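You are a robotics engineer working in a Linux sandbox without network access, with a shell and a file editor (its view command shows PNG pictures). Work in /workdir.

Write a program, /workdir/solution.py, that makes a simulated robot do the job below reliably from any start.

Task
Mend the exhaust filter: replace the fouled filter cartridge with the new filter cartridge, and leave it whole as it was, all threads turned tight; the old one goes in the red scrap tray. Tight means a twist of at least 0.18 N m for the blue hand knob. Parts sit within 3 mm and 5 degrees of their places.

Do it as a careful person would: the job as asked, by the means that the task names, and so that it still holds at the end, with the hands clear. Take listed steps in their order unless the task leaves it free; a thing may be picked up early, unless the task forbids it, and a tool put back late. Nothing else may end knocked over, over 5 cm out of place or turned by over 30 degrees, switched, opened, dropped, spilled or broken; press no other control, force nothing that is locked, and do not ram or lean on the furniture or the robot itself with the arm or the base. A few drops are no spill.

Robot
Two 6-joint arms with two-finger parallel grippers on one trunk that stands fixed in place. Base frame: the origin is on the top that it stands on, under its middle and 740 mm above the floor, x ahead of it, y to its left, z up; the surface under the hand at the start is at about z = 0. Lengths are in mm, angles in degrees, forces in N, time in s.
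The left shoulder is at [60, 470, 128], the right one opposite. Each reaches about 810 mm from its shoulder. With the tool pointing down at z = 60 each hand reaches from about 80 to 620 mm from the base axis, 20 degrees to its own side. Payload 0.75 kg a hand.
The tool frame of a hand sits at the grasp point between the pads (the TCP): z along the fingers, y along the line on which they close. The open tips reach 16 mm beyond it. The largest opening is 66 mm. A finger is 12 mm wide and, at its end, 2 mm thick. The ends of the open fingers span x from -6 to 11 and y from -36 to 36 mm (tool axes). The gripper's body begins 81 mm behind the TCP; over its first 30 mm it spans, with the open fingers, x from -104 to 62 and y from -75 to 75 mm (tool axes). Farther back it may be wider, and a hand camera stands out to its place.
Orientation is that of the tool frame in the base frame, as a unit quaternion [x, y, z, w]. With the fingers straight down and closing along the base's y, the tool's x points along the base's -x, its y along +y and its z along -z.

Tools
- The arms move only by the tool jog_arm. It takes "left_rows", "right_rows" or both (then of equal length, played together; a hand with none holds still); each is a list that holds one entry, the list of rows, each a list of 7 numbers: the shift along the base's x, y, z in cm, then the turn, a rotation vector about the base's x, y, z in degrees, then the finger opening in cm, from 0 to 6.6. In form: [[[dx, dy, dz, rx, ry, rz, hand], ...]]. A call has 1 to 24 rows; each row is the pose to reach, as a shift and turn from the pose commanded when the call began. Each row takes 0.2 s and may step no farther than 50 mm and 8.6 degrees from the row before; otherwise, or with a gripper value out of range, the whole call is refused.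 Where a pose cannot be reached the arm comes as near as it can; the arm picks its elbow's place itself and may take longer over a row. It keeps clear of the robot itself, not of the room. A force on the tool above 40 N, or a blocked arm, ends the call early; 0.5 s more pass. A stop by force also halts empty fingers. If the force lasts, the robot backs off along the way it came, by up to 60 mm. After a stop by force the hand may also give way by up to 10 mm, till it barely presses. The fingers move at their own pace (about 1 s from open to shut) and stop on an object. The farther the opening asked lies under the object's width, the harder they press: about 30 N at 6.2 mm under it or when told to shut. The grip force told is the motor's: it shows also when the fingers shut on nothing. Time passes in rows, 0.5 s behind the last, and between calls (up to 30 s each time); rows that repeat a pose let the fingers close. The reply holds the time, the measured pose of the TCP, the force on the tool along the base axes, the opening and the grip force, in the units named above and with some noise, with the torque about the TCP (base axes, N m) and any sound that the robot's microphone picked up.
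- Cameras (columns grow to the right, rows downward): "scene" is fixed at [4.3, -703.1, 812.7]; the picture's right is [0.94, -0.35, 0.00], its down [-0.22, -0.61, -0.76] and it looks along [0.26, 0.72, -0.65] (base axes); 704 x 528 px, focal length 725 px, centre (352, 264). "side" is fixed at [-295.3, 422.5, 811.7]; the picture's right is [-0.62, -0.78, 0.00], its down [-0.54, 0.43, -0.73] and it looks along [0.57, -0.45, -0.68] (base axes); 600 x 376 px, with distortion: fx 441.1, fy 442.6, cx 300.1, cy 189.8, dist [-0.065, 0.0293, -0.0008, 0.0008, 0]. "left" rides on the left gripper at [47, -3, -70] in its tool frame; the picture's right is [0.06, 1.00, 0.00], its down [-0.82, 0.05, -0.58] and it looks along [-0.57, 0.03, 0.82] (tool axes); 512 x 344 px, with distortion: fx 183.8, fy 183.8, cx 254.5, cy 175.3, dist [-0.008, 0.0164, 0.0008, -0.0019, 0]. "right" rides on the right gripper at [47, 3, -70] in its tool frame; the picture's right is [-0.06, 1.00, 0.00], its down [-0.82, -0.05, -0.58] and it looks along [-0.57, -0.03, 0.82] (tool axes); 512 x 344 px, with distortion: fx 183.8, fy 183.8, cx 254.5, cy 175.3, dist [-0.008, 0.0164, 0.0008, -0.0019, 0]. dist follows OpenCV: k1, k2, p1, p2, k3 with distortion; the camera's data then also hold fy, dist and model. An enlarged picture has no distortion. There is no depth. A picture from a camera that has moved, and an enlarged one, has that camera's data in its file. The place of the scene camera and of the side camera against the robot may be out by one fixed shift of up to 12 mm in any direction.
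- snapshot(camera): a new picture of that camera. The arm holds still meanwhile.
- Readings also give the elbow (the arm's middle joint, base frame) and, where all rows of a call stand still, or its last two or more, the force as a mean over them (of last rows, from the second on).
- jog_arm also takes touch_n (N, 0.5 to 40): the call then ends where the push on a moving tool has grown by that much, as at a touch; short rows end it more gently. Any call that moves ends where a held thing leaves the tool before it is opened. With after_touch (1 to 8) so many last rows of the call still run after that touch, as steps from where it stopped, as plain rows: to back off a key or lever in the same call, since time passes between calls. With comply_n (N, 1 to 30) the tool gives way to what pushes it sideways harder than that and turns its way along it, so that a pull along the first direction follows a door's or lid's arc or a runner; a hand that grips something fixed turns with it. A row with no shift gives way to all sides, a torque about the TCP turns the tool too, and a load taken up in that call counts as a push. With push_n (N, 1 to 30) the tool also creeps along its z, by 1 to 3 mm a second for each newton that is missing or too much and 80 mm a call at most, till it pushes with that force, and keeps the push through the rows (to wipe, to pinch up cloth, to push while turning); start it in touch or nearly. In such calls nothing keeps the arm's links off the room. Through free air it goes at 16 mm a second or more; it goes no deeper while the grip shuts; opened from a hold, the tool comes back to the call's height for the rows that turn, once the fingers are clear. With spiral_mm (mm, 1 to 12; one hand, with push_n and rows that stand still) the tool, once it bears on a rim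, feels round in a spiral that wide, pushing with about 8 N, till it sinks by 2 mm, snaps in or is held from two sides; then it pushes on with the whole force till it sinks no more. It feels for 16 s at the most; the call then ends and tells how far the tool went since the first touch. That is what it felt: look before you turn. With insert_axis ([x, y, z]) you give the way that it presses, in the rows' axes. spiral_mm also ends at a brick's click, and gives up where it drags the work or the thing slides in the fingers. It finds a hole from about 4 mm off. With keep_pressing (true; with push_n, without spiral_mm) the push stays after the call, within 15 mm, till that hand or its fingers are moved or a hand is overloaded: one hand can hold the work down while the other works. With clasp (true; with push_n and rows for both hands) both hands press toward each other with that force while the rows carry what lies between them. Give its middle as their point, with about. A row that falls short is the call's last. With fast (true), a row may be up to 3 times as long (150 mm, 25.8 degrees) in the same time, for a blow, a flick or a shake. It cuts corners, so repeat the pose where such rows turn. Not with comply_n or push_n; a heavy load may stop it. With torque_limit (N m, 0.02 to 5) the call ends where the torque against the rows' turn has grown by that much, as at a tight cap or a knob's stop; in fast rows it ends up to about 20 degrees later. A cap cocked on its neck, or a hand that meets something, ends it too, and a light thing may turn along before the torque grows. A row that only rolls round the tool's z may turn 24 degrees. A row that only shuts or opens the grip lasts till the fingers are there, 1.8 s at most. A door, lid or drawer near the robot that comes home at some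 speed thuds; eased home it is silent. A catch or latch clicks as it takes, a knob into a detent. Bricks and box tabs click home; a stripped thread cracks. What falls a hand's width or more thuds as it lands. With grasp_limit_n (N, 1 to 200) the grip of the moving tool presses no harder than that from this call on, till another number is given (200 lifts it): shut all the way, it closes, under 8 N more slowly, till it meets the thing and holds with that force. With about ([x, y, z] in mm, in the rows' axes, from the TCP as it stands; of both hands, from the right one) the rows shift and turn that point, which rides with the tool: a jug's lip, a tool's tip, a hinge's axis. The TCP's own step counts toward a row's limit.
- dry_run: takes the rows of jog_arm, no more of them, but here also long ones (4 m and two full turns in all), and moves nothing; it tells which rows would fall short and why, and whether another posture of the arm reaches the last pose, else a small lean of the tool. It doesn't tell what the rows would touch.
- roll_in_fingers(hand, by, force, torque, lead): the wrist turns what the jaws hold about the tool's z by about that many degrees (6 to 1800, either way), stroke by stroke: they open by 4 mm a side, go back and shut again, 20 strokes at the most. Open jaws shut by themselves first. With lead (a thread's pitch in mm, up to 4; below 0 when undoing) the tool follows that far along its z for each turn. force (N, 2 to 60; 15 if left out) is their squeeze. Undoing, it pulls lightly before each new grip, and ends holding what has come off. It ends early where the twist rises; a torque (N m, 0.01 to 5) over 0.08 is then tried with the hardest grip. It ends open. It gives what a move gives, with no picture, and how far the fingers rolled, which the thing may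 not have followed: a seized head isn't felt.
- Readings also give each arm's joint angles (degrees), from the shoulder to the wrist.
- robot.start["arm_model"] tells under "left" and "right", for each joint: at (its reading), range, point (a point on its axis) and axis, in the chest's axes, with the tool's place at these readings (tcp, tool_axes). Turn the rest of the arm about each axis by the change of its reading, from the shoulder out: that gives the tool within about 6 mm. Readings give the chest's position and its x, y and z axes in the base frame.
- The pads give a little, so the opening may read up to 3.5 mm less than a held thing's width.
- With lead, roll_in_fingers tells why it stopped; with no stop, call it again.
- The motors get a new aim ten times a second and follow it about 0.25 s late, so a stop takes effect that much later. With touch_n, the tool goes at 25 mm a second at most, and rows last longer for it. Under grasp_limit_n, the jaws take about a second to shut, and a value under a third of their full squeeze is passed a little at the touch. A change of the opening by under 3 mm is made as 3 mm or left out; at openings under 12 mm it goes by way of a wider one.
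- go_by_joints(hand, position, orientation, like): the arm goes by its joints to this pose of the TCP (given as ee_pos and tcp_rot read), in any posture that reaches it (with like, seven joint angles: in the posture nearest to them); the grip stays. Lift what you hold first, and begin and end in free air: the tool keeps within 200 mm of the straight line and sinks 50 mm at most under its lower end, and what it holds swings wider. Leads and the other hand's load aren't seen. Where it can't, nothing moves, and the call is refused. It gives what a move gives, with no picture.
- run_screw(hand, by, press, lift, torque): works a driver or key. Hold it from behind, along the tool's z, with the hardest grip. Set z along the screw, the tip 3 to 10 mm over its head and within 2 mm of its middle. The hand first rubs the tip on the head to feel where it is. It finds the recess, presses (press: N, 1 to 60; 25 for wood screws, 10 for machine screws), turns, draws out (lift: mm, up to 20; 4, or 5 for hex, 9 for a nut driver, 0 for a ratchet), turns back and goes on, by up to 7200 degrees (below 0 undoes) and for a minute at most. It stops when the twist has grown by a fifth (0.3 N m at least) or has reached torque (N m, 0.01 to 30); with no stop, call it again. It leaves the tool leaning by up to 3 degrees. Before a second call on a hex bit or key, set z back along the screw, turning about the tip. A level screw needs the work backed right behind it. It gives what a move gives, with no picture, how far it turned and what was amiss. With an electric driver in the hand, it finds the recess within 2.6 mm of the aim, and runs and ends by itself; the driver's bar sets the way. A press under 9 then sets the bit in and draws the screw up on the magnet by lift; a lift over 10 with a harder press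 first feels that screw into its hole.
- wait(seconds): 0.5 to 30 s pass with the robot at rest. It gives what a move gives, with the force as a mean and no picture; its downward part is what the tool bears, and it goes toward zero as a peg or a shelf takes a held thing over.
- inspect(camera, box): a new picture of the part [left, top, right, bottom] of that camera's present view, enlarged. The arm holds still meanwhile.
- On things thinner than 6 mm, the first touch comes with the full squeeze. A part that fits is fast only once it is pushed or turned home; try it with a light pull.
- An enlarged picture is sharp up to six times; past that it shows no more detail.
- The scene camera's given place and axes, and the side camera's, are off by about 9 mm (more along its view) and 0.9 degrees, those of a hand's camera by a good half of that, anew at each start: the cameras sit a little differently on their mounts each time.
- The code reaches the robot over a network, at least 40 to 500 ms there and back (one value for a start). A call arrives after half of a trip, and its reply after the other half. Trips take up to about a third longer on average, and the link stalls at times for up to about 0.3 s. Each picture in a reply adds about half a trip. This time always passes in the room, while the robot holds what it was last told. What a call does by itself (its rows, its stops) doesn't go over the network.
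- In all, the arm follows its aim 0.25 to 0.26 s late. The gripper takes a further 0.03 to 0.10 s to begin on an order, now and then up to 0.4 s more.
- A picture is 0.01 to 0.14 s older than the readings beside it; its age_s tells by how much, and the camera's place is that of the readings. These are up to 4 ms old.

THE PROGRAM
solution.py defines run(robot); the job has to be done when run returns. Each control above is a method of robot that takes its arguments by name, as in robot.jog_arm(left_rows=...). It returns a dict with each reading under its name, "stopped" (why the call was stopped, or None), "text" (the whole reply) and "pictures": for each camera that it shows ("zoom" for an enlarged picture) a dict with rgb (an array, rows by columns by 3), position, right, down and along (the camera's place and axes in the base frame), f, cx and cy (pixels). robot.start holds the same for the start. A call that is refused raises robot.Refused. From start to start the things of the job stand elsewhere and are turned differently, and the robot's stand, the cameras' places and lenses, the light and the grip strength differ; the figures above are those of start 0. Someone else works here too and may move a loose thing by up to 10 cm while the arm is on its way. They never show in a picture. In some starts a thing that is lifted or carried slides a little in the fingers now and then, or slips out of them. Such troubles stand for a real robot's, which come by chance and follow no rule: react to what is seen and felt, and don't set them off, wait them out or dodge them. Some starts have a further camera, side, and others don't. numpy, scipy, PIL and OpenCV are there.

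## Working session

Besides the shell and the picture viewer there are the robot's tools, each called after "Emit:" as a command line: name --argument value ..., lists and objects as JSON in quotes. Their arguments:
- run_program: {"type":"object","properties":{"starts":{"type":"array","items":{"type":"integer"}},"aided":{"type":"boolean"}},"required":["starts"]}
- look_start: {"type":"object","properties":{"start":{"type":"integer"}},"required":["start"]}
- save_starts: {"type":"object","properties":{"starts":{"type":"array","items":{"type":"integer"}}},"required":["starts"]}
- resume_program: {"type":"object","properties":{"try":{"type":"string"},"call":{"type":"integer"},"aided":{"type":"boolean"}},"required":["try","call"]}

Start 0 reads:
t: 0.0
left_ee_pos: [270.7, 228.0, 340.2]
left_tcp_rot: [0.002, 1.0, 0.005, -0.004]
left_force: [-0.3, -0.9, -0.7]
left_wrist_torque: [0.04, 0.0, 0.0]
left_gripper_width: 65.9
left_grip_force: 0.0
left_joint angles: [48.9, -2.9, 0.0, 71.6, 0.0, 112.1, 48.7]
left_elbow: [88.9, 437.0, 431.0]
right_ee_pos: [301.1, -470.3, 325.0]
right_tcp_rot: [-0.001, 1.0, -0.001, -0.006]
right_force: [-1.0, -0.5, -0.5]
right_wrist_torque: [-0.01, 0.03, 0.01]
right_gripper_width: 65.9
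right_grip_force: 0.0
right_joint angles: [0.0, -19.1, 0.0, 90.9, -0.1, 108.9, -0.2]
right_elbow: [17.9, -470.0, 430.9]
chest position: [-0.2, 0.1, 128.0]
chest axes: [[1.0, 0.0, 0.0], [0.0, 1.0, 0.0], [0.0, 0.0, 1.0]]
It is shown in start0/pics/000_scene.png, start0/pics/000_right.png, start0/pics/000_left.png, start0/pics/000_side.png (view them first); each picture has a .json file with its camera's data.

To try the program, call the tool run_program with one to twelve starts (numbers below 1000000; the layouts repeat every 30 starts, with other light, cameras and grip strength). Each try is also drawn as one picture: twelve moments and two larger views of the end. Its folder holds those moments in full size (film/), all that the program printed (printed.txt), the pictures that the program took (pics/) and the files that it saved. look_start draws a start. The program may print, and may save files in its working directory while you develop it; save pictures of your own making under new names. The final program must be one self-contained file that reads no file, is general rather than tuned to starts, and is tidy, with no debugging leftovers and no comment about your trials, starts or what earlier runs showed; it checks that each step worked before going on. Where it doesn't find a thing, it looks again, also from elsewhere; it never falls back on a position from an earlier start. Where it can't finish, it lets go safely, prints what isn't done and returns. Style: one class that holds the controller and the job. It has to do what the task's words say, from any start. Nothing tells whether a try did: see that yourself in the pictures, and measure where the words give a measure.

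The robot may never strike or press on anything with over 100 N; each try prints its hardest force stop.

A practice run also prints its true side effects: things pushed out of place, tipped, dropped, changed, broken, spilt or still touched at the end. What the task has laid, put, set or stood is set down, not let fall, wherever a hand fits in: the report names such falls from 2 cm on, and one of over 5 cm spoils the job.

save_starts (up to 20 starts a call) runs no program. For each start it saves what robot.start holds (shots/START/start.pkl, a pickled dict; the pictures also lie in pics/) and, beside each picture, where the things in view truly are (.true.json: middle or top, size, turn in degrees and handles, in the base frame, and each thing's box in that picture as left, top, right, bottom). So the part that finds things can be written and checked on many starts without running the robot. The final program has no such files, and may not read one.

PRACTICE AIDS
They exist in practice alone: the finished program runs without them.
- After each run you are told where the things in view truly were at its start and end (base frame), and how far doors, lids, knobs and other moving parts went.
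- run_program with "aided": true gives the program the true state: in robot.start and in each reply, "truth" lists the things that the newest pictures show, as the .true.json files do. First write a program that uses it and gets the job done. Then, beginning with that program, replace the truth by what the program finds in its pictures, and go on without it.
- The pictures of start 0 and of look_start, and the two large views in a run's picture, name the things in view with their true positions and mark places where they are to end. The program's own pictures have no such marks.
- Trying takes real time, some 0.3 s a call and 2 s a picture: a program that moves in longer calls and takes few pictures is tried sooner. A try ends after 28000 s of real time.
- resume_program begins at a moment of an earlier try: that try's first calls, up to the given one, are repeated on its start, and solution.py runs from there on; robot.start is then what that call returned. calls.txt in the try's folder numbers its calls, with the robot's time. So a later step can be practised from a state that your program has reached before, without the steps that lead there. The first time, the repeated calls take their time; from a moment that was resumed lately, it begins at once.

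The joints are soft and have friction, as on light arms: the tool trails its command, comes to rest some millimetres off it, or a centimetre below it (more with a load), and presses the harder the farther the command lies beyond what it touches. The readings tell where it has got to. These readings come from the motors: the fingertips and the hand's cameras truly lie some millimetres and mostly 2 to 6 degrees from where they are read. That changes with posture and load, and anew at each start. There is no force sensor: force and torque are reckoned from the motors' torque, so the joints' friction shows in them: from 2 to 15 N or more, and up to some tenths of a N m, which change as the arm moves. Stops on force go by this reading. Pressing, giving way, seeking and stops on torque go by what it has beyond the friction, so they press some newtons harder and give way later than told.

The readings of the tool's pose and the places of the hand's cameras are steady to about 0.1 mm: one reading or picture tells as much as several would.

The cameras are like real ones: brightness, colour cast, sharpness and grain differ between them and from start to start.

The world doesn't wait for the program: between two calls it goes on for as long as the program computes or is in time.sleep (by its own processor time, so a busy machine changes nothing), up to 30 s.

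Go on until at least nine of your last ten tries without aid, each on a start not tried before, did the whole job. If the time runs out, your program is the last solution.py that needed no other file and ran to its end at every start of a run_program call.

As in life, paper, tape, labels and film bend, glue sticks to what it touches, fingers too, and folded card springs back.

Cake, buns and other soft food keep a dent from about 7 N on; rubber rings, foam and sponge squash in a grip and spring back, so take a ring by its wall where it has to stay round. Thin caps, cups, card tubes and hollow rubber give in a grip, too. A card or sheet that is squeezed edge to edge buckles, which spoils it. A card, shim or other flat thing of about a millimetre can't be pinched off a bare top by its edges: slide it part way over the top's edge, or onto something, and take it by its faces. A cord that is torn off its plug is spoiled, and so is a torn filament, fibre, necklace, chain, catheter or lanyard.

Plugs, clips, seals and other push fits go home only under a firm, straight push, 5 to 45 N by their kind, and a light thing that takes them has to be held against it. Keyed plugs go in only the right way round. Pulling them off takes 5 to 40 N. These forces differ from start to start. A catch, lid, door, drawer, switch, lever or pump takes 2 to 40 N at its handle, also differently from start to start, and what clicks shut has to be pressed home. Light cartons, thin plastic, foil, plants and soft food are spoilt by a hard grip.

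```bash
cd /workdir; ls -laR . | head -50; for f in start0/pics/*.json; do echo $f; cat $f; echo; done; nproc; free -g; python3 -V
```

```text
.:
total 16
drwxr-xr-x  4 agent agent 4096 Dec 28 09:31 .
drwxr-xr-x 22 root  root  4096 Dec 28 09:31 ..
drwxr-xr-x  2 agent agent 4096 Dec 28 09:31 pics
drwxr-xr-x  3 agent agent 4096 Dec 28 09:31 start0

./pics:
total 8
drwxr-xr-x 2 agent agent 4096 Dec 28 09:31 .
drwxr-xr-x 4 agent agent 4096 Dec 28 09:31 ..

./start0:
total 12
drwxr-xr-x 3 agent agent 4096 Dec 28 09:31 .
drwxr-xr-x 4 agent agent 4096 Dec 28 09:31 ..
drwxr-xr-x 2 agent agent 4096 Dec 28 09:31 pics

./start0/pics:
total 1392
drwxr-xr-x 2 agent agent   4096 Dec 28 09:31 .
drwxr-xr-x 3 agent agent   4096 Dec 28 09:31 ..
-rw-r--r-- 1 agent agent    273 Jan  1  1970 000_left.json
-rw-r--r-- 1 agent agent 259105 Jan  1  1970 000_left.png
-rw-r--r-- 1 agent agent    273 Jan  1  1970 000_right.json
-rw-r--r-- 1 agent agent 236744 Jan  1  1970 000_right.png
-rw-r--r-- 1 agent agent    194 Jan  1  1970 000_scene.json
-rw-r--r-- 1 agent agent 613791 Jan  1  1970 000_scene.png
-rw-r--r-- 1 agent agent    275 Jan  1  1970 000_side.json
-rw-r--r-- 1 agent agent 285469 Jan  1  1970 000_side.png
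start0/pics/000_left.json
{"position": [224.1, 223.9, 410.4], "right": [-0.0549, 0.9984, 0.0114], "down": [0.8216, 0.0387, 0.5688], "along": [0.5675, 0.0406, -0.8224], "f": 183.8, "cx": 254.5, "cy": 175.3, "fy": 183.8, "dist": [-0.008, 0.0164, 0.0008, -0.0019, 0], "model": "radial", "age_s": 0.065}
start0/pics/000_right.json
{"position": [255.0, -467.5, 395.7], "right": [0.06, 0.9982, -0.0017], "down": [0.823, -0.0486, 0.5659], "along": [0.5647, -0.0353, -0.8246], "f": 183.8, "cx": 254.5, "cy": 175.3, "fy": 183.8, "dist": [-0.008, 0.0164, 0.0008, -0.0019, 0], "model": "radial", "age_s": 0.065}
start0/pics/000_scene.json
{"position": [4.3, -703.1, 812.7], "right": [0.9385, -0.3452, 0.0], "down": [-0.2234, -0.6075, -0.7622], "along": [0.2631, 0.7154, -0.6473], "f": 725.3, "cx": 352.0, "cy": 264.0, "age_s": 0.081}
start0/pics/000_side.json
{"position": [-295.3, 422.5, 811.7], "right": [-0.6209, -0.7839, 0.0], "down": [-0.5368, 0.4252, -0.7287], "along": [0.5712, -0.4525, -0.6848], "f": 441.1, "cx": 300.1, "cy": 189.8, "fy": 442.6, "dist": [-0.065, 0.0293, -0.0008, 0.0008, 0], "model": "radial", "age_s": 0.063}
2
               total        used        free      shared  buff/cache   available
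Mem:               3           0           3           0           0           3
Swap:              0           0           0
Python 3.13.15
```

View /workdir/start0/pics/000_scene.png

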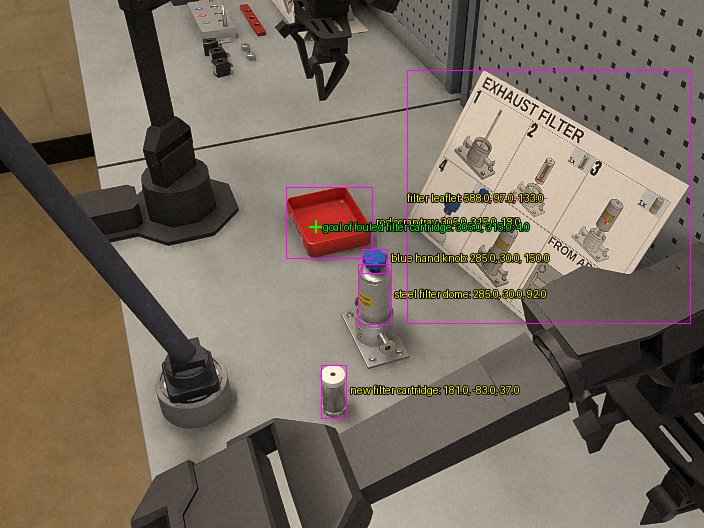

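View /workdir/start0/pics/000_right.png

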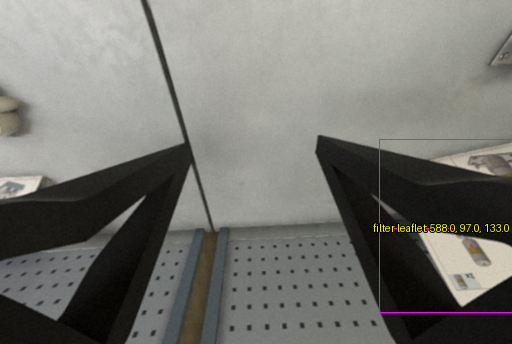

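View /workdir/start0/pics/000_left.png

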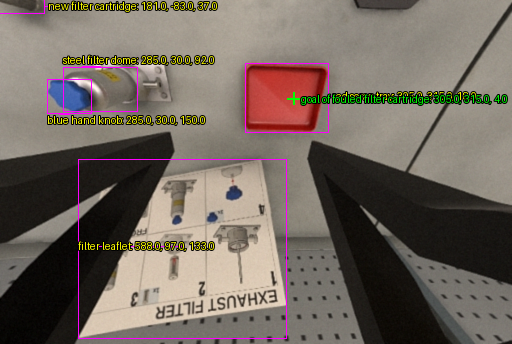

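View /workdir/start0/pics/000_side.png

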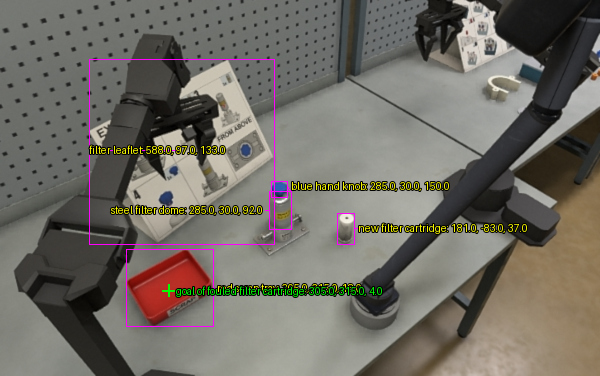

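Emit:
save_starts --starts '[0,1,2,3,4,5,6,7,8,9,10,11,12,13,14,15,16,17,18,19]'

```text
shots/0: start.pkl, pics/000_scene.true.json, pics/000_right.true.json, pics/000_left.true.json, pics/000_side.true.json
shots/1: start.pkl, pics/000_scene.true.json, pics/000_right.true.json, pics/000_left.true.json, pics/000_side.true.json
shots/2: start.pkl, pics/000_scene.true.json, pics/000_right.true.json, pics/000_left.true.json, pics/000_side.true.json
shots/3: start.pkl, pics/000_scene.true.json, pics/000_right.true.json, pics/000_left.true.json, pics/000_side.true.json
shots/4: start.pkl, pics/000_scene.true.json, pics/000_right.true.json, pics/000_left.true.json, pics/000_side.true.json
shots/5: start.pkl, pics/000_scene.true.json, pics/000_right.true.json, pics/000_left.true.json, pics/000_side.true.json
shots/6: start.pkl, pics/000_scene.true.json, pics/000_right.true.json, pics/000_left.true.json, pics/000_side.true.json
shots/7: start.pkl, pics/000_scene.true.json, pics/000_right.true.json, pics/000_left.true.json, pics/000_side.true.json
shots/8: start.pkl, pics/000_scene.true.json, pics/000_right.true.json, pics/000_left.true.json, pics/000_side.true.json
shots/9: start.pkl, pics/000_scene.true.json, pics/000_right.true.json, pics/000_left.true.json, pics/000_side.true.json
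shots/10: start.pkl, pics/000_scene.true.json, pics/000_right.true.json, pics/000_left.true.json, pics/000_side.true.json
shots/11: start.pkl, pics/000_scene.true.json, pics/000_right.true.json, pics/000_left.true.json, pics/000_side.true.json
shots/12: start.pkl, pics/000_scene.true.json, pics/000_right.true.json, pics/000_left.true.json, pics/000_side.true.json
shots/13: start.pkl, pics/000_scene.true.json, pics/000_right.true.json, pics/000_left.true.json, pics/000_side.true.json
shots/14: start.pkl, pics/000_scene.true.json, pics/000_right.true.json, pics/000_left.true.json, pics/000_side.true.json
shots/15: start.pkl, pics/000_scene.true.json, pics/000_right.true.json, pics/000_left.true.json, pics/000_side.true.json
shots/16: start.pkl, pics/000_scene.true.json, pics/000_right.true.json, pics/000_left.true.json, pics/000_side.true.json
shots/17: start.pkl, pics/000_scene.true.json, pics/000_right.true.json, pics/000_left.true.json, pics/000_side.true.json
shots/18: start.pkl, pics/000_scene.true.json, pics/000_right.true.json, pics/000_left.true.json, pics/000_side.true.json
shots/19: start.pkl, pics/000_scene.true.json, pics/000_right.true.json, pics/000_left.true.json, pics/000_side.true.json
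```

Emit:
look_start --start 1

```text
t: 0.0
left_ee_pos: [293.6, 197.1, 312.6]
left_tcp_rot: [0.001, 1.0, 0.005, -0.005]
left_force: [0.0, 1.1, -0.6]
left_wrist_torque: [-0.04, -0.01, 0.02]
left_gripper_width: 66.0
left_grip_force: 0.2
left_joint angles: [49.4, 3.0, 0.0, 69.9, 0.1, 107.9, 49.2]
left_elbow: [108.9, 412.9, 424.0]
right_ee_pos: [278.8, -76.1, 311.7]
right_tcp_rot: [-0.002, 1.0, -0.007, -0.004]
right_force: [0.2, -1.1, -0.5]
right_wrist_torque: [-0.02, 0.0, 0.0]
right_gripper_width: 66.0
right_grip_force: 0.1
right_joint angles: [60.9, 27.4, 0.0, 33.9, 0.1, 119.7, 60.7]
right_elbow: [153.0, -302.9, 367.1]
chest position: [0.1, 0.2, 127.9]
chest axes: [[1.0, -0.0002, 0.0], [0.0002, 1.0, 0.0], [0.0, 0.0, 1.0]]
pictures: runs/002_start1/pics/000_scene.png, runs/002_start1/pics/000_right.png, runs/002_start1/pics/000_left.png, runs/002_start1/pics/000_side.png
```

Emit:
save_starts --starts '[20,21,22,23,24,25,26,27,28,29]'

```text
shots/20: start.pkl, pics/000_scene.true.json, pics/000_right.true.json, pics/000_left.true.json, pics/000_side.true.json
shots/21: start.pkl, pics/000_scene.true.json, pics/000_right.true.json, pics/000_left.true.json, pics/000_side.true.json
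shots/22: start.pkl, pics/000_scene.true.json, pics/000_right.true.json, pics/000_left.true.json, pics/000_side.true.json
shots/23: start.pkl, pics/000_scene.true.json, pics/000_right.true.json, pics/000_left.true.json, pics/000_side.true.json
shots/24: start.pkl, pics/000_scene.true.json, pics/000_right.true.json, pics/000_left.true.json, pics/000_side.true.json
shots/25: start.pkl, pics/000_scene.true.json, pics/000_right.true.json, pics/000_left.true.json, pics/000_side.true.json
shots/26: start.pkl, pics/000_scene.true.json, pics/000_right.true.json, pics/000_left.true.json, pics/000_side.true.json
shots/27: start.pkl, pics/000_scene.true.json, pics/000_right.true.json, pics/000_left.true.json, pics/000_side.true.json
shots/28: start.pkl, pics/000_scene.true.json, pics/000_right.true.json, pics/000_left.true.json, pics/000_side.true.json
shots/29: start.pkl, pics/000_scene.true.json, pics/000_right.true.json, pics/000_left.true.json, pics/000_side.true.json
```

```bash
cd /workdir; ls shots/0 shots/0/pics; for f in shots/0/pics/*.true.json; do echo $f; cat $f; echo; done; python3 -c "
import pickle
d=pickle.load(open('shots/0/start.pkl','rb'))
for k,v in d.items():
    if k=='pictures':
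        for c,p in v.items():
            print(c,{a:(b if a!='rgb' else b.shape) for a,b in p.items()})
    else: print(k,repr(v))
"; python3 -c "import cv2,scipy,numpy;print(cv2.__version__,scipy.__version__,numpy.__version__)"; pip list 2>/dev/null
```

```text
shots/0:
pics
start.pkl

shots/0/pics:
000_left.json
000_left.png
000_left.true.json
000_right.json
000_right.png
000_right.true.json
000_scene.json
000_scene.png
000_scene.true.json
000_side.json
000_side.png
000_side.true.json
shots/0/pics/000_left.true.json
{"time_s": 0.0, "things": [{"name": "new filter cartridge", "centre": [181.0, -83.0, 37.0], "size": [33.0, 33.0, 74.0], "yaw": 89.0, "tilt": 0, "foot_top_z": [0.0, 74.0], "box": [-36, -20, 44, 13]}, {"name": "steel filter dome", "centre": [285.0, 30.0, 92.0], "size": [48.0, 48.0, 92.0], "yaw": -90.0, "tilt": 0, "foot_top_z": [46.0, 138.0], "box": [63, 67, 137, 111]}, {"name": "blue hand knob", "centre": [285.0, 30.0, 150.0], "size": [36.0, 36.0, 25.0], "yaw": -90.0, "tilt": 0, "foot_top_z": [138.0, 163.0], "box": [47, 79, 91, 113]}, {"name": "scrap", "top": [305.0, 315.0, 4.0], "size": [144.0, 114.0], "yaw": -90.0}, {"name": "red scrap tray", "centre": [305.0, 315.0, 18.0], "size": [150.0, 120.0, 35.0], "yaw": -90.0, "tilt": 0, "foot_top_z": [0.0, 35.0], "box": [245, 63, 328, 132]}, {"name": "filter leaflet", "centre": [588.0, 97.0, 133.0], "size": [420.0, 193.0, 265.0], "yaw": -77.0, "tilt": 0, "foot_top_z": [0.0, 265.0], "box": [78, 159, 286, 338]}]}
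shots/0/pics/000_right.true.json
{"time_s": 0.0, "things": [{"name": "new filter cartridge", "centre": [181.0, -83.0, 37.0], "size": [33.0, 33.0, 74.0], "yaw": 89.0, "tilt": 0, "foot_top_z": [0.0, 74.0]}, {"name": "steel filter dome", "centre": [285.0, 30.0, 92.0], "size": [48.0, 48.0, 92.0], "yaw": -90.0, "tilt": 0, "foot_top_z": [46.0, 138.0]}, {"name": "blue hand knob", "centre": [285.0, 30.0, 150.0], "size": [36.0, 36.0, 25.0], "yaw": -90.0, "tilt": 0, "foot_top_z": [138.0, 163.0]}, {"name": "scrap", "top": [305.0, 315.0, 4.0], "size": [144.0, 114.0], "yaw": -90.0}, {"name": "red scrap tray", "centre": [305.0, 315.0, 18.0], "size": [150.0, 120.0, 35.0], "yaw": -90.0, "tilt": 0, "foot_top_z": [0.0, 35.0]}, {"name": "filter leaflet", "centre": [588.0, 97.0, 133.0], "size": [420.0, 193.0, 265.0], "yaw": -77.0, "tilt": 0, "foot_top_z": [0.0, 265.0], "box": [379, 139, 532, 312]}]}
shots/0/pics/000_scene.true.json
{"time_s": 0.0, "things": [{"name": "new filter cartridge", "centre": [181.0, -83.0, 37.0], "size": [33.0, 33.0, 74.0], "yaw": 89.0, "tilt": 0, "foot_top_z": [0.0, 74.0], "box": [321, 365, 346, 418]}, {"name": "steel filter dome", "centre": [285.0, 30.0, 92.0], "size": [48.0, 48.0, 92.0], "yaw": -90.0, "tilt": 0, "foot_top_z": [46.0, 138.0], "box": [358, 264, 391, 324]}, {"name": "blue hand knob", "centre": [285.0, 30.0, 150.0], "size": [36.0, 36.0, 25.0], "yaw": -90.0, "tilt": 0, "foot_top_z": [138.0, 163.0], "box": [362, 249, 387, 273]}, {"name": "scrap", "top": [305.0, 315.0, 4.0], "size": [144.0, 114.0], "yaw": -90.0}, {"name": "red scrap tray", "centre": [305.0, 315.0, 18.0], "size": [150.0, 120.0, 35.0], "yaw": -90.0, "tilt": 0, "foot_top_z": [0.0, 35.0], "box": [286, 187, 372, 258]}, {"name": "filter leaflet", "centre": [588.0, 97.0, 133.0], "size": [420.0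, 193.0, 265.0], "yaw": -77.0, "tilt": 0, "foot_top_z": [0.0, 265.0], "box": [407, 70, 690, 323]}]}
shots/0/pics/000_side.true.json
{"time_s": 0.0, "things": [{"name": "new filter cartridge", "centre": [181.0, -83.0, 37.0], "size": [33.0, 33.0, 74.0], "yaw": 89.0, "tilt": 0, "foot_top_z": [0.0, 74.0], "box": [337, 213, 354, 244]}, {"name": "steel filter dome", "centre": [285.0, 30.0, 92.0], "size": [48.0, 48.0, 92.0], "yaw": -90.0, "tilt": 0, "foot_top_z": [46.0, 138.0], "box": [269, 191, 291, 229]}, {"name": "blue hand knob", "centre": [285.0, 30.0, 150.0], "size": [36.0, 36.0, 25.0], "yaw": -90.0, "tilt": 0, "foot_top_z": [138.0, 163.0], "box": [271, 181, 287, 197]}, {"name": "scrap", "top": [305.0, 315.0, 4.0], "size": [144.0, 114.0], "yaw": -90.0}, {"name": "red scrap tray", "centre": [305.0, 315.0, 18.0], "size": [150.0, 120.0, 35.0], "yaw": -90.0, "tilt": 0, "foot_top_z": [0.0, 35.0], "box": [126, 249, 213, 326]}, {"name": "filter leaflet", "centre": [588.0, 97.0, 133.0], "size": [420.0, 193.0, 265.0], "yaw": -77.0, "tilt": 0, "foot_top_z": [0.0, 265.0], "box": [89, 59, 274, 244]}]}
stopped None
text 't: 0.0\nleft_ee_pos: [270.7, 228.0, 340.2]\nleft_tcp_rot: [0.002, 1.0, 0.005, -0.004]\nleft_force: [-0.3, -0.9, -0.7]\nleft_wrist_torque: [0.04, 0.0, 0.0]\nleft_gripper_width: 65.9\nleft_grip_force: 0.0\nleft_joint angles: [48.9, -2.9, 0.0, 71.6, 0.0, 112.1, 48.7]\nleft_elbow: [88.9, 437.0, 431.0]\nright_ee_pos: [301.1, -470.3, 325.0]\nright_tcp_rot: [-0.001, 1.0, -0.001, -0.006]\nright_force: [-1.0, -0.5, -0.5]\nright_wrist_torque: [-0.01, 0.03, 0.01]\nright_gripper_width: 65.9\nright_grip_force: 0.0\nright_joint angles: [0.0, -19.1, 0.0, 90.9, -0.1, 108.9, -0.2]\nright_elbow: [17.9, -470.0, 430.9]\nchest position: [-0.2, 0.1, 128.0]\nchest axes: [[1.0, 0.0, 0.0], [0.0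, 1.0, 0.0], [0.0, 0.0, 1.0]]'
t 0.0
left_ee_pos [270.7, 228.0, 340.2]
left_tcp_rot [0.002, 1.0, 0.005, -0.004]
left_force [-0.3, -0.9, -0.7]
left_wrist_torque [0.04, 0.0, 0.0]
left_gripper_width 65.9
left_grip_force 0.0
left_joint angles [48.9, -2.9, 0.0, 71.6, 0.0, 112.1, 48.7]
left_elbow [88.9, 437.0, 431.0]
right_ee_pos [301.1, -470.3, 325.0]
right_tcp_rot [-0.001, 1.0, -0.001, -0.006]
right_force [-1.0, -0.5, -0.5]
right_wrist_torque [-0.01, 0.03, 0.01]
right_gripper_width 65.9
right_grip_force 0.0
right_joint angles [0.0, -19.1, 0.0, 90.9, -0.1, 108.9, -0.2]
right_elbow [17.9, -470.0, 430.9]
chest position [-0.2, 0.1, 128.0]
chest axes [[1.0, 0.0, 0.0], [0.0, 1.0, 0.0], [0.0, 0.0, 1.0]]
scene {'position': array([   4.3, -703.1,  812.7]), 'right': array([ 0.9385, -0.3452,  0.    ]), 'down': array([-0.2234, -0.6075, -0.7622]), 'along': array([ 0.2631,  0.7154, -0.6473]), 'f': 725.3, 'cx': 352.0, 'cy': 264.0, 'age_s': 0.081, 'rgb': (528, 704, 3)}
right {'position': array([ 255. , -467.5,  395.7]), 'right': array([ 0.06  ,  0.9982, -0.0017]), 'down': array([ 0.823 , -0.0486,  0.5659]), 'along': array([ 0.5647, -0.0353, -0.8246]), 'f': 183.8, 'cx': 254.5, 'cy': 175.3, 'fy': 183.8, 'dist': array([-0.008 ,  0.0164,  0.0008, -0.0019,  0.    ]), 'model': 'radial', 'age_s': 0.065, 'rgb': (344, 512, 3)}
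left {'position': array([224.1, 223.9, 410.4]), 'right': array([-0.0549,  0.9984,  0.0114]), 'down': array([0.8216, 0.0387, 0.5688]), 'along': array([ 0.5675,  0.0406, -0.8224]), 'f': 183.8, 'cx': 254.5, 'cy': 175.3, 'fy': 183.8, 'dist': array([-0.008 ,  0.0164,  0.0008, -0.0019,  0.    ]), 'model': 'radial', 'age_s': 0.065, 'rgb': (344, 512, 3)}
side {'position': array([-295.3,  422.5,  811.7]), 'right': array([-0.6209, -0.7839,  0.    ]), 'down': array([-0.5368,  0.4252, -0.7287]), 'along': array([ 0.5712, -0.4525, -0.6848]), 'f': 441.1, 'cx': 300.1, 'cy': 189.8, 'fy': 442.6, 'dist': array([-0.065 ,  0.0293, -0.0008,  0.0008,  0.    ]), 'model': 'radial', 'age_s': 0.063, 'rgb': (376, 600, 3)}
arm_model {'left': {'at': [48.94, -2.93, 0.0, 71.59, -0.01, 112.13, 48.73], 'range': [[-175.0, 175.0], [-104.0, 70.0], [0.0, 0.0], [2.0, 178.0], [-175.0, 175.0], [-105.0, 126.0], [-175.0, 175.0]], 'point': [[60.0, 470.0, -48.0], [60.0, 470.0, 0.0], [60.0, 470.0, 0.0], [89.0, 436.7, 302.7], [211.3, 296.3, 375.5], [272.5, 226.0, 411.9], [271.6, 227.1, 307.1]], 'axis': [[0.0, 0.0, -1.0], [0.7541, 0.6568, 0.0], [0.0, 0.0, 0.0], [0.7541, 0.6568, 0.0], [-0.6118, 0.7024, -0.3639], [0.754, 0.6568, 0.0002], [0.0089, -0.0105, 0.9999]], 'slides': [False, False, False, False, False, False, False], 'tcp': [270.8, 228.1, 212.1], 'tool_axes': [[-1.0, 0.0029, 0.0082], [0.0029, 0.9999, 0.0105], [-0.0081, 0.0105, -0.9999]]}, 'right': {'at': [0.01, -19.07, 0.0, 90.86, -0.12, 108.91, -0.17], 'range': [[-175.0, 175.0], [-104.0, 70.0], [0.0, 0.0], [2.0, 178.0], [-175.0, 175.0], [-105.0, 126.0], [-175.0, 175.0]], 'point': [[60.0, -470.0, -48.0], [60.0, -470.0, 0.0], [60.0, -470.0, 0.0], [18.2, -470.0, 303.0], [208.2, -470.0, 365.5], [303.2, -470.0, 396.8], [301.9, -470.2, 292.1]], 'axis': [[0.0, 0.0, 1.0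], [-0.0001, 1.0, 0.0], [0.0, 0.0, 0.0], [-0.0001, 1.0, 0.0], [0.9499, 0.0001, 0.3126], [0.0005, 1.0, -0.0019], [-0.0121, -0.0019, -0.9999]], 'slides': [False, False, False, False, False, False, False], 'tcp': [300.9, -470.4, 197.1], 'tool_axes': [[-0.9999, -0.0016, 0.0114], [-0.0017, 1.0, -0.0019], [-0.0114, -0.0019, -0.9999]]}}
4.12.0 1.16.1 2.3.5
```

```bash
cd /workdir; cat > tab.py <<'E'
import json,pickle,glob,os
for s in range(30):
    t=json.load(open(f'shots/{s}/pics/000_scene.true.json'))
    d=pickle.load(open(f'shots/{s}/start.pkl','rb'))
    o={x['name']:x for x in t['things']}
    print(s,list(d['pictures'].keys()), d['left_ee_pos'],d['right_ee_pos'], d['chest position'], d['pictures']['scene']['position'])
    for k,v in o.items():
        if k=='scrap': continue
        print('    ',k,v.get('centre'),v['size'],v['yaw'],v.get('tilt'))
E
python3 tab.py
```

```text
0 ['scene', 'right', 'left', 'side'] [270.7, 228.0, 340.2] [301.1, -470.3, 325.0] [-0.2, 0.1, 128.0] [   4.3 -703.1  812.7]
     new filter cartridge [181.0, -83.0, 37.0] [33.0, 33.0, 74.0] 89.0 0
     steel filter dome [285.0, 30.0, 92.0] [48.0, 48.0, 92.0] -90.0 0
     blue hand knob [285.0, 30.0, 150.0] [36.0, 36.0, 25.0] -90.0 0
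     red scrap tray [305.0, 315.0, 18.0] [150.0, 120.0, 35.0] -90.0 0
     filter leaflet [588.0, 97.0, 133.0] [420.0, 193.0, 265.0] -77.0 0
1 ['scene', 'right', 'left', 'side'] [293.6, 197.1, 312.6] [278.8, -76.1, 311.7] [0.1, 0.2, 127.9] [-352.   504.7  833.8]
     new filter cartridge [55.0, -68.0, 37.0] [33.0, 33.0, 74.0] 166.0 0
     steel filter dome [235.0, -20.0, 92.0] [48.0, 48.0, 92.0] -90.0 0
     blue hand knob [235.0, -20.0, 150.0] [36.0, 36.0, 25.0] -90.0 0
     filter leaflet [419.0, -165.0, 133.0] [420.0, 193.0, 265.0] -87.0 0
     red scrap tray [255.0, 265.0, 18.0] [150.0, 120.0, 35.0] -90.0 0
2 ['scene', 'right', 'left', 'side'] [280.4, 69.5, 311.1] [255.1, -135.3, 312.5] [0.1, 0.2, 128.1] [-394.2 -359.6  997.4]
     new filter cartridge [279.0, -26.0, 37.0] [33.0, 33.0, 74.0] -93.0 0
     steel filter dome [285.0, -120.0, 92.0] [48.0, 48.0, 92.0] -90.0 0
     blue hand knob [285.0, -120.0, 150.0] [36.0, 36.0, 25.0] -90.0 0
     red scrap tray [305.0, 165.0, 18.0] [150.0, 120.0, 35.0] -90.0 0
     filter leaflet [588.0, -50.0, 133.0] [420.0, 193.0, 265.0] -110.0 0
3 ['scene', 'right', 'left', 'side'] [300.7, 469.8, 324.8] [293.0, -197.8, 313.1] [-0.0, 0.1, 127.8] [-171.2 -322.5  859.2]
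     new filter cartridge [190.0, -191.0, 37.0] [33.0, 33.0, 74.0] 133.0 0
     steel filter dome [185.0, -70.0, 92.0] [48.0, 48.0, 92.0] -90.0 0
     blue hand knob [185.0, -70.0, 150.0] [36.0, 36.0, 25.0] -90.0 0
     filter leaflet [451.0, -53.0, 133.0] [420.0, 193.0, 265.0] -96.0 0
     red scrap tray [205.0, 215.0, 18.0] [150.0, 120.0, 35.0] -90.0 0
4 ['scene', 'right', 'left', 'side'] [271.5, 227.7, 313.1] [300.4, -469.8, 325.3] [0.2, 0.1, 128.0] [-293.8 -445.9  808. ]
     new filter cartridge [358.0, 94.0, 37.0] [33.0, 33.0, 74.0] -144.0 0
     steel filter dome [285.0, 30.0, 92.0] [48.0, 48.0, 92.0] -90.0 0
     blue hand knob [285.0, 30.0, 150.0] [36.0, 36.0, 25.0] -90.0 0
     red scrap tray [305.0, 315.0, 18.0] [150.0, 120.0, 35.0] -90.0 0
     filter leaflet [610.0, 127.0, 133.0] [420.0, 193.0, 265.0] -99.0 0
5 ['scene', 'right', 'left', 'side'] [279.9, 71.7, 311.6] [306.2, -176.0, 312.7] [-0.1, -0.1, 128.0] [ 608.5 -453.8  789.8]
     new filter cartridge [338.0, -181.0, 37.0] [33.0, 33.0, 74.0] -145.0 0
     steel filter dome [285.0, -120.0, 92.0] [48.0, 48.0, 92.0] -90.0 0
     blue hand knob [285.0, -120.0, 150.0] [36.0, 36.0, 25.0] -90.0 0
     red scrap tray [305.0, 165.0, 18.0] [150.0, 120.0, 35.0] -90.0 0
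     filter leaflet [550.0, -90.0, 133.0] [420.0, 193.0, 265.0] -84.0 0
6 ['scene', 'right', 'left', 'side'] [300.8, 469.7, 331.6] [286.0, -208.0, 334.9] [0.1, -0.0, 128.0] [-357.3 -356.6  704.2]
     new filter cartridge [161.0, -214.0, 37.0] [33.0, 33.0, 74.0] -103.0 0
     steel filter dome [185.0, -70.0, 92.0] [48.0, 48.0, 92.0] -90.0 0
     blue hand knob [185.0, -70.0, 150.0] [36.0, 36.0, 25.0] -90.0 0
     filter leaflet [529.0, -61.0, 133.0] [420.0, 193.0, 265.0] -97.0 0
     red scrap tray [205.0, 215.0, 18.0] [150.0, 120.0, 35.0] -90.0 0
7 ['scene', 'right', 'left', 'side'] [292.3, 198.7, 312.4] [301.0, -470.1, 325.0] [-0.0, -0.0, 128.1] [-270.6  569.1  665. ]
     new filter cartridge [246.0, 5.0, 37.0] [33.0, 33.0, 74.0] -133.0 0
     steel filter dome [185.0, -20.0, 92.0] [48.0, 48.0, 92.0] -90.0 0
     blue hand knob [185.0, -20.0, 150.0] [36.0, 36.0, 25.0] -90.0 0
     red scrap tray [205.0, 265.0, 18.0] [150.0, 120.0, 35.0] -90.0 0
     filter leaflet [513.0, -25.0, 133.0] [420.0, 193.0, 265.0] -90.0 0
8 ['scene', 'right', 'left', 'side'] [267.3, 110.3, 311.8] [260.3, -124.4, 334.6] [-0.1, -0.1, 128.1] [-347.1  462.1  760.2]
     new filter cartridge [287.0, -223.0, 37.0] [33.0, 33.0, 74.0] -102.0 0
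     steel filter dome [185.0, -20.0, 92.0] [48.0, 48.0, 92.0] -90.0 0
     blue hand knob [185.0, -20.0, 150.0] [36.0, 36.0, 25.0] -90.0 0
     filter leaflet [454.0, -132.0, 133.0] [420.0, 193.0, 265.0] -80.0 0
     red scrap tray [205.0, 265.0, 18.0] [150.0, 120.0, 35.0] -90.0 0
9 ['scene', 'right', 'left', 'side'] [308.0, 283.6, 313.2] [300.8, -470.3, 324.9] [0.1, 0.2, 127.9] [-240.5  394.2  871.8]
     new filter cartridge [191.0, 55.0, 37.0] [33.0, 33.0, 74.0] 2.0 0
     steel filter dome [235.0, -20.0, 92.0] [48.0, 48.0, 92.0] -90.0 0
     blue hand knob [235.0, -20.0, 150.0] [36.0, 36.0, 25.0] -90.0 0
     red scrap tray [255.0, 265.0, 18.0] [150.0, 120.0, 35.0] -90.0 0
10 ['scene', 'right', 'left', 'side'] [278.8, 76.1, 311.8] [282.1, -213.0, 340.1] [-0.0, 0.1, 127.7] [-137.6  516.4  713.2]
     new filter cartridge [301.0, -243.0, 37.0] [33.0, 33.0, 74.0] 88.0 0
     steel filter dome [235.0, -70.0, 92.0] [48.0, 48.0, 92.0] -90.0 0
     blue hand knob [235.0, -70.0, 150.0] [36.0, 36.0, 25.0] -90.0 0
     red scrap tray [255.0, 215.0, 18.0] [150.0, 120.0, 35.0] -90.0 0
     filter leaflet [508.0, -82.0, 133.0] [420.0, 193.0, 265.0] -102.0 0
11 ['scene', 'right', 'left', 'side'] [261.0, 123.1, 312.0] [275.0, -89.6, 311.8] [-0.1, 0.0, 128.2] [ -83.4 -350.1  838.1]
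     new filter cartridge [224.0, -174.0, 37.0] [33.0, 33.0, 74.0] 0.0 0
     steel filter dome [285.0, -20.0, 92.0] [48.0, 48.0, 92.0] -90.0 0
     blue hand knob [285.0, -20.0, 150.0] [36.0, 36.0, 25.0] -90.0 0
     red scrap tray [305.0, 265.0, 18.0] [150.0, 120.0, 35.0] -90.0 0
     filter leaflet [530.0, -1.0, 133.0] [420.0, 193.0, 265.0] -91.0 0
12 ['scene', 'right', 'left', 'side'] [269.4, 103.2, 311.8] [307.3, -174.5, 312.2] [-0.1, -0.0, 127.9] [-598.5 -532.  1024.8]
     new filter cartridge [17.0, -99.0, 37.0] [33.0, 33.0, 74.0] -116.0 0
     steel filter dome [185.0, -70.0, 92.0] [48.0, 48.0, 92.0] -90.0 0
     blue hand knob [185.0, -70.0, 150.0] [36.0, 36.0, 25.0] -90.0 0
     filter leaflet [424.0, -150.0, 133.0] [420.0, 193.0, 265.0] -106.0 0
     red scrap tray [205.0, 215.0, 18.0] [150.0, 120.0, 35.0] -90.0 0
13 ['scene', 'right', 'left', 'side'] [337.1, 325.7, 313.2] [300.7, -470.2, 325.1] [-0.2, 0.1, 127.9] [ -62.7 -702.5  780. ]
     new filter cartridge [248.0, 93.0, 37.0] [33.0, 33.0, 74.0] 113.0 0
     steel filter dome [285.0, -20.0, 92.0] [48.0, 48.0, 92.0] -90.0 0
     blue hand knob [285.0, -20.0, 150.0] [36.0, 36.0, 25.0] -90.0 0
     red scrap tray [305.0, 265.0, 18.0] [150.0, 120.0, 35.0] -90.0 0
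     filter leaflet [547.0, 11.0, 133.0] [420.0, 193.0, 265.0] -91.0 0
14 ['scene', 'right', 'left', 'side'] [264.0, 116.9, 311.9] [271.6, -97.4, 312.2] [-0.1, -0.1, 127.9] [-453.8  590.9  992.8]
     new filter cartridge [265.0, 9.0, 37.0] [33.0, 33.0, 74.0] -14.0 0
     steel filter dome [285.0, -70.0, 92.0] [48.0, 48.0, 92.0] -90.0 0
     blue hand knob [285.0, -70.0, 150.0] [36.0, 36.0, 25.0] -90.0 0
     red scrap tray [305.0, 215.0, 18.0] [150.0, 120.0, 35.0] -90.0 0
     filter leaflet [537.0, -146.0, 133.0] [420.0, 193.0, 265.0] -82.0 0
15 ['scene', 'right', 'left', 'side'] [300.8, 469.8, 325.2] [325.0, -347.5, 313.2] [0.1, -0.1, 128.1] [ -90.2 -541.3  980.4]
     new filter cartridge [72.0, -187.0, 37.0] [33.0, 33.0, 74.0] -30.0 0
     steel filter dome [185.0, -120.0, 92.0] [48.0, 48.0, 92.0] -90.0 0
     blue hand knob [185.0, -120.0, 150.0] [36.0, 36.0, 25.0] -90.0 0
     filter leaflet [436.0, -218.0, 133.0] [420.0, 193.0, 265.0] -73.0 0
16 ['scene', 'right', 'left', 'side'] [274.3, 90.1, 311.9] [300.0, -187.0, 343.6] [-0.0, -0.2, 128.0] [-274.8 -415.1  627.7]
     new filter cartridge [341.0, -216.0, 37.0] [33.0, 33.0, 74.0] -114.0 0
     steel filter dome [285.0, -70.0, 92.0] [48.0, 48.0, 92.0] -90.0 0
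     blue hand knob [285.0, -70.0, 150.0] [36.0, 36.0, 25.0] -90.0 0
     red scrap tray [305.0, 215.0, 18.0] [150.0, 120.0, 35.0] -90.0 0
     filter leaflet [530.0, -148.0, 133.0] [420.0, 193.0, 265.0] -105.0 0
17 ['scene', 'right', 'left', 'side'] [295.6, 194.6, 335.4] [271.3, -98.5, 312.0] [-0.0, -0.0, 128.0] [-329.8 -353.1  751. ]
     new filter cartridge [299.0, 7.0, 37.0] [33.0, 33.0, 74.0] 23.0 0
     steel filter dome [185.0, -70.0, 92.0] [48.0, 48.0, 92.0] -90.0 0
     blue hand knob [185.0, -70.0, 150.0] [36.0, 36.0, 25.0] -90.0 0
     filter leaflet [505.0, -158.0, 133.0] [420.0, 193.0, 265.0] -102.0 0
     red scrap tray [205.0, 215.0, 18.0] [150.0, 120.0, 35.0] -90.0 0
18 ['scene', 'right', 'left', 'side'] [264.8, 116.0, 312.2] [266.4, -111.2, 311.8] [-0.0, -0.1, 128.1] [-396.3 1074.4 1205.6]
     new filter cartridge [287.0, -157.0, 37.0] [33.0, 33.0, 74.0] -67.0 0
     steel filter dome [285.0, -20.0, 92.0] [48.0, 48.0, 92.0] -90.0 0
     blue hand knob [285.0, -20.0, 150.0] [36.0, 36.0, 25.0] -90.0 0
     red scrap tray [305.0, 265.0, 18.0] [150.0, 120.0, 35.0] -90.0 0
     filter leaflet [539.0, -7.0, 133.0] [420.0, 193.0, 265.0] -92.0 0
19 ['scene', 'right', 'left', 'side'] [294.0, 196.9, 312.4] [281.9, -62.5, 311.4] [-0.0, 0.0, 128.0] [-683.8 1022.4 1143.1]
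     new filter cartridge [145.0, -145.0, 37.0] [33.0, 33.0, 74.0] -3.0 0
     steel filter dome [235.0, -20.0, 92.0] [48.0, 48.0, 92.0] -90.0 0
     blue hand knob [235.0, -20.0, 150.0] [36.0, 36.0, 25.0] -90.0 0
     red scrap tray [255.0, 265.0, 18.0] [150.0, 120.0, 35.0] -90.0 0
     filter leaflet [562.0, 54.0, 133.0] [420.0, 193.0, 265.0] -87.0 0
20 ['scene', 'right', 'left', 'side'] [259.7, 126.7, 311.8] [300.7, -469.3, 325.1] [0.1, -0.1, 128.0] [-284.1 -471.4  892.1]
     new filter cartridge [157.0, -130.0, 37.0] [33.0, 33.0, 74.0] 63.0 0
     steel filter dome [235.0, -20.0, 92.0] [48.0, 48.0, 92.0] -90.0 0
     blue hand knob [235.0, -20.0, 150.0] [36.0, 36.0, 25.0] -90.0 0
     red scrap tray [255.0, 265.0, 18.0] [150.0, 120.0, 35.0] -90.0 0
     filter leaflet [474.0, -44.0, 133.0] [420.0, 193.0, 265.0] -100.0 0
21 ['scene', 'right', 'left', 'side'] [305.9, 177.0, 312.6] [279.3, -75.0, 311.3] [0.1, -0.0, 128.0] [-232.7  574.3  659.4]
     new filter cartridge [384.0, 14.0, 37.0] [33.0, 33.0, 74.0] -79.0 0
     steel filter dome [285.0, -20.0, 92.0] [48.0, 48.0, 92.0] -90.0 0
     blue hand knob [285.0, -20.0, 150.0] [36.0, 36.0, 25.0] -90.0 0
     red scrap tray [305.0, 265.0, 18.0] [150.0, 120.0, 35.0] -90.0 0
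     filter leaflet [577.0, -102.0, 133.0] [420.0, 193.0, 265.0] -87.0 0
22 ['scene', 'right', 'left', 'side'] [300.7, 469.5, 325.1] [360.9, -370.5, 313.2] [-0.1, -0.1, 127.9] [-462.8 -462.1 1205.6]
     new filter cartridge [113.0, -245.0, 37.0] [33.0, 33.0, 74.0] 99.0 0
     steel filter dome [285.0, -120.0, 92.0] [48.0, 48.0, 92.0] -90.0 0
     blue hand knob [285.0, -120.0, 150.0] [36.0, 36.0, 25.0] -90.0 0
     filter leaflet [601.0, -227.0, 133.0] [420.0, 193.0, 265.0] -104.0 0
     red scrap tray [305.0, 165.0, 18.0] [150.0, 120.0, 35.0] -90.0 0
23 ['scene', 'right', 'left', 'side'] [300.4, 469.8, 324.5] [352.3, -393.3, 313.5] [-0.1, 0.1, 128.1] [-286.3  535.4  921.2]
     new filter cartridge [57.0, -189.0, 37.0] [33.0, 33.0, 74.0] 170.0 0
     steel filter dome [185.0, -120.0, 92.0] [48.0, 48.0, 92.0] -90.0 0
     blue hand knob [185.0, -120.0, 150.0] [36.0, 36.0, 25.0] -90.0 0
     filter leaflet [485.0, -123.0, 133.0] [420.0, 193.0, 265.0] -91.0 0
     red scrap tray [205.0, 165.0, 18.0] [150.0, 120.0, 35.0] -90.0 0
24 ['scene', 'right', 'left', 'side'] [276.8, 82.6, 311.8] [308.6, -171.4, 312.2] [-0.1, -0.2, 128.3] [-293.3 -440.6  746.7]
     new filter cartridge [181.0, -199.0, 37.0] [33.0, 33.0, 74.0] -74.0 0
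     steel filter dome [235.0, -70.0, 92.0] [48.0, 48.0, 92.0] -90.0 0
     blue hand knob [235.0, -70.0, 150.0] [36.0, 36.0, 25.0] -90.0 0
     filter leaflet [510.0, -166.0, 133.0] [420.0, 193.0, 265.0] -99.0 0
     red scrap tray [255.0, 215.0, 18.0] [150.0, 120.0, 35.0] -90.0 0
25 ['scene', 'right', 'left', 'side'] [287.1, 304.6, 313.8] [300.6, -469.7, 325.0] [-0.1, -0.1, 127.9] [-121.2 -544.9  915.2]
     new filter cartridge [313.0, 52.0, 37.0] [33.0, 33.0, 74.0] -19.0 0
     steel filter dome [235.0, 30.0, 92.0] [48.0, 48.0, 92.0] -90.0 0
     blue hand knob [235.0, 30.0, 150.0] [36.0, 36.0, 25.0] -90.0 0
     red scrap tray [255.0, 315.0, 18.0] [150.0, 120.0, 35.0] -90.0 0
26 ['scene', 'right', 'left', 'side'] [260.8, 123.8, 311.8] [271.5, -97.4, 312.0] [-0.1, 0.1, 128.0] [-447.2 -776.9 1405.8]
     new filter cartridge [280.0, -105.0, 37.0] [33.0, 33.0, 74.0] -19.0 0
     steel filter dome [285.0, -20.0, 92.0] [48.0, 48.0, 92.0] -90.0 0
     blue hand knob [285.0, -20.0, 150.0] [36.0, 36.0, 25.0] -90.0 0
     filter leaflet [509.0, -104.0, 133.0] [420.0, 193.0, 265.0] -84.0 0
     red scrap tray [305.0, 265.0, 18.0] [150.0, 120.0, 35.0] -90.0 0
27 ['scene', 'right', 'left', 'side'] [300.7, 469.8, 324.4] [280.7, -215.6, 313.3] [-0.3, 0.1, 127.9] [-219.  -303.2  885.9]
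     new filter cartridge [216.0, -169.0, 37.0] [33.0, 33.0, 74.0] -17.0 0
     steel filter dome [285.0, -120.0, 92.0] [48.0, 48.0, 92.0] -90.0 0
     blue hand knob [285.0, -120.0, 150.0] [36.0, 36.0, 25.0] -90.0 0
     filter leaflet [499.0, -158.0, 133.0] [420.0, 193.0, 265.0] -103.0 0
     red scrap tray [305.0, 165.0, 18.0] [150.0, 120.0, 35.0] -90.0 0
28 ['scene', 'right', 'left', 'side'] [297.6, 190.9, 312.3] [300.5, -469.8, 324.9] [-0.1, -0.0, 128.1] [-167.3 -493.3  958.2]
     new filter cartridge [215.0, -110.0, 37.0] [33.0, 33.0, 74.0] -55.0 0
     steel filter dome [285.0, 30.0, 92.0] [48.0, 48.0, 92.0] -90.0 0
     blue hand knob [285.0, 30.0, 150.0] [36.0, 36.0, 25.0] -90.0 0
     red scrap tray [305.0, 315.0, 18.0] [150.0, 120.0, 35.0] -90.0 0
     filter leaflet [449.0, -93.0, 133.0] [420.0, 193.0, 265.0] -83.0 0
29 ['scene', 'right', 'left', 'side'] [290.4, 202.7, 339.4] [300.4, -469.8, 325.2] [-0.0, 0.2, 128.1] [-389.  -577.9  677.7]
     new filter cartridge [328.0, -201.0, 37.0] [33.0, 33.0, 74.0] -133.0 0
     steel filter dome [235.0, 30.0, 92.0] [48.0, 48.0, 92.0] -90.0 0
     blue hand knob [235.0, 30.0, 150.0] [36.0, 36.0, 25.0] -90.0 0
     red scrap tray [255.0, 315.0, 18.0] [150.0, 120.0, 35.0] -90.0 0
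     filter leaflet [492.0, -7.0, 133.0] [420.0, 193.0, 265.0] -91.0 0
```

```bash
cd /workdir; mkdir -p v; python3 -c "
from PIL import Image
for k in range(3):
    W=Image.new('RGB',(704*3//2*1+352,528*3//2),0)
    W=Image.new('RGB',(528*4,396*3),0)
    for i in range(12):
        s=k*12+i
        if s>=30: break
        W.paste(Image.open(f'shots/{s}/pics/000_scene.png').resize((528,396)),((i%4)*528,(i//4)*396))
    W.save(f'v/scenes{k}.png')
"
```

```text
(no output)
```

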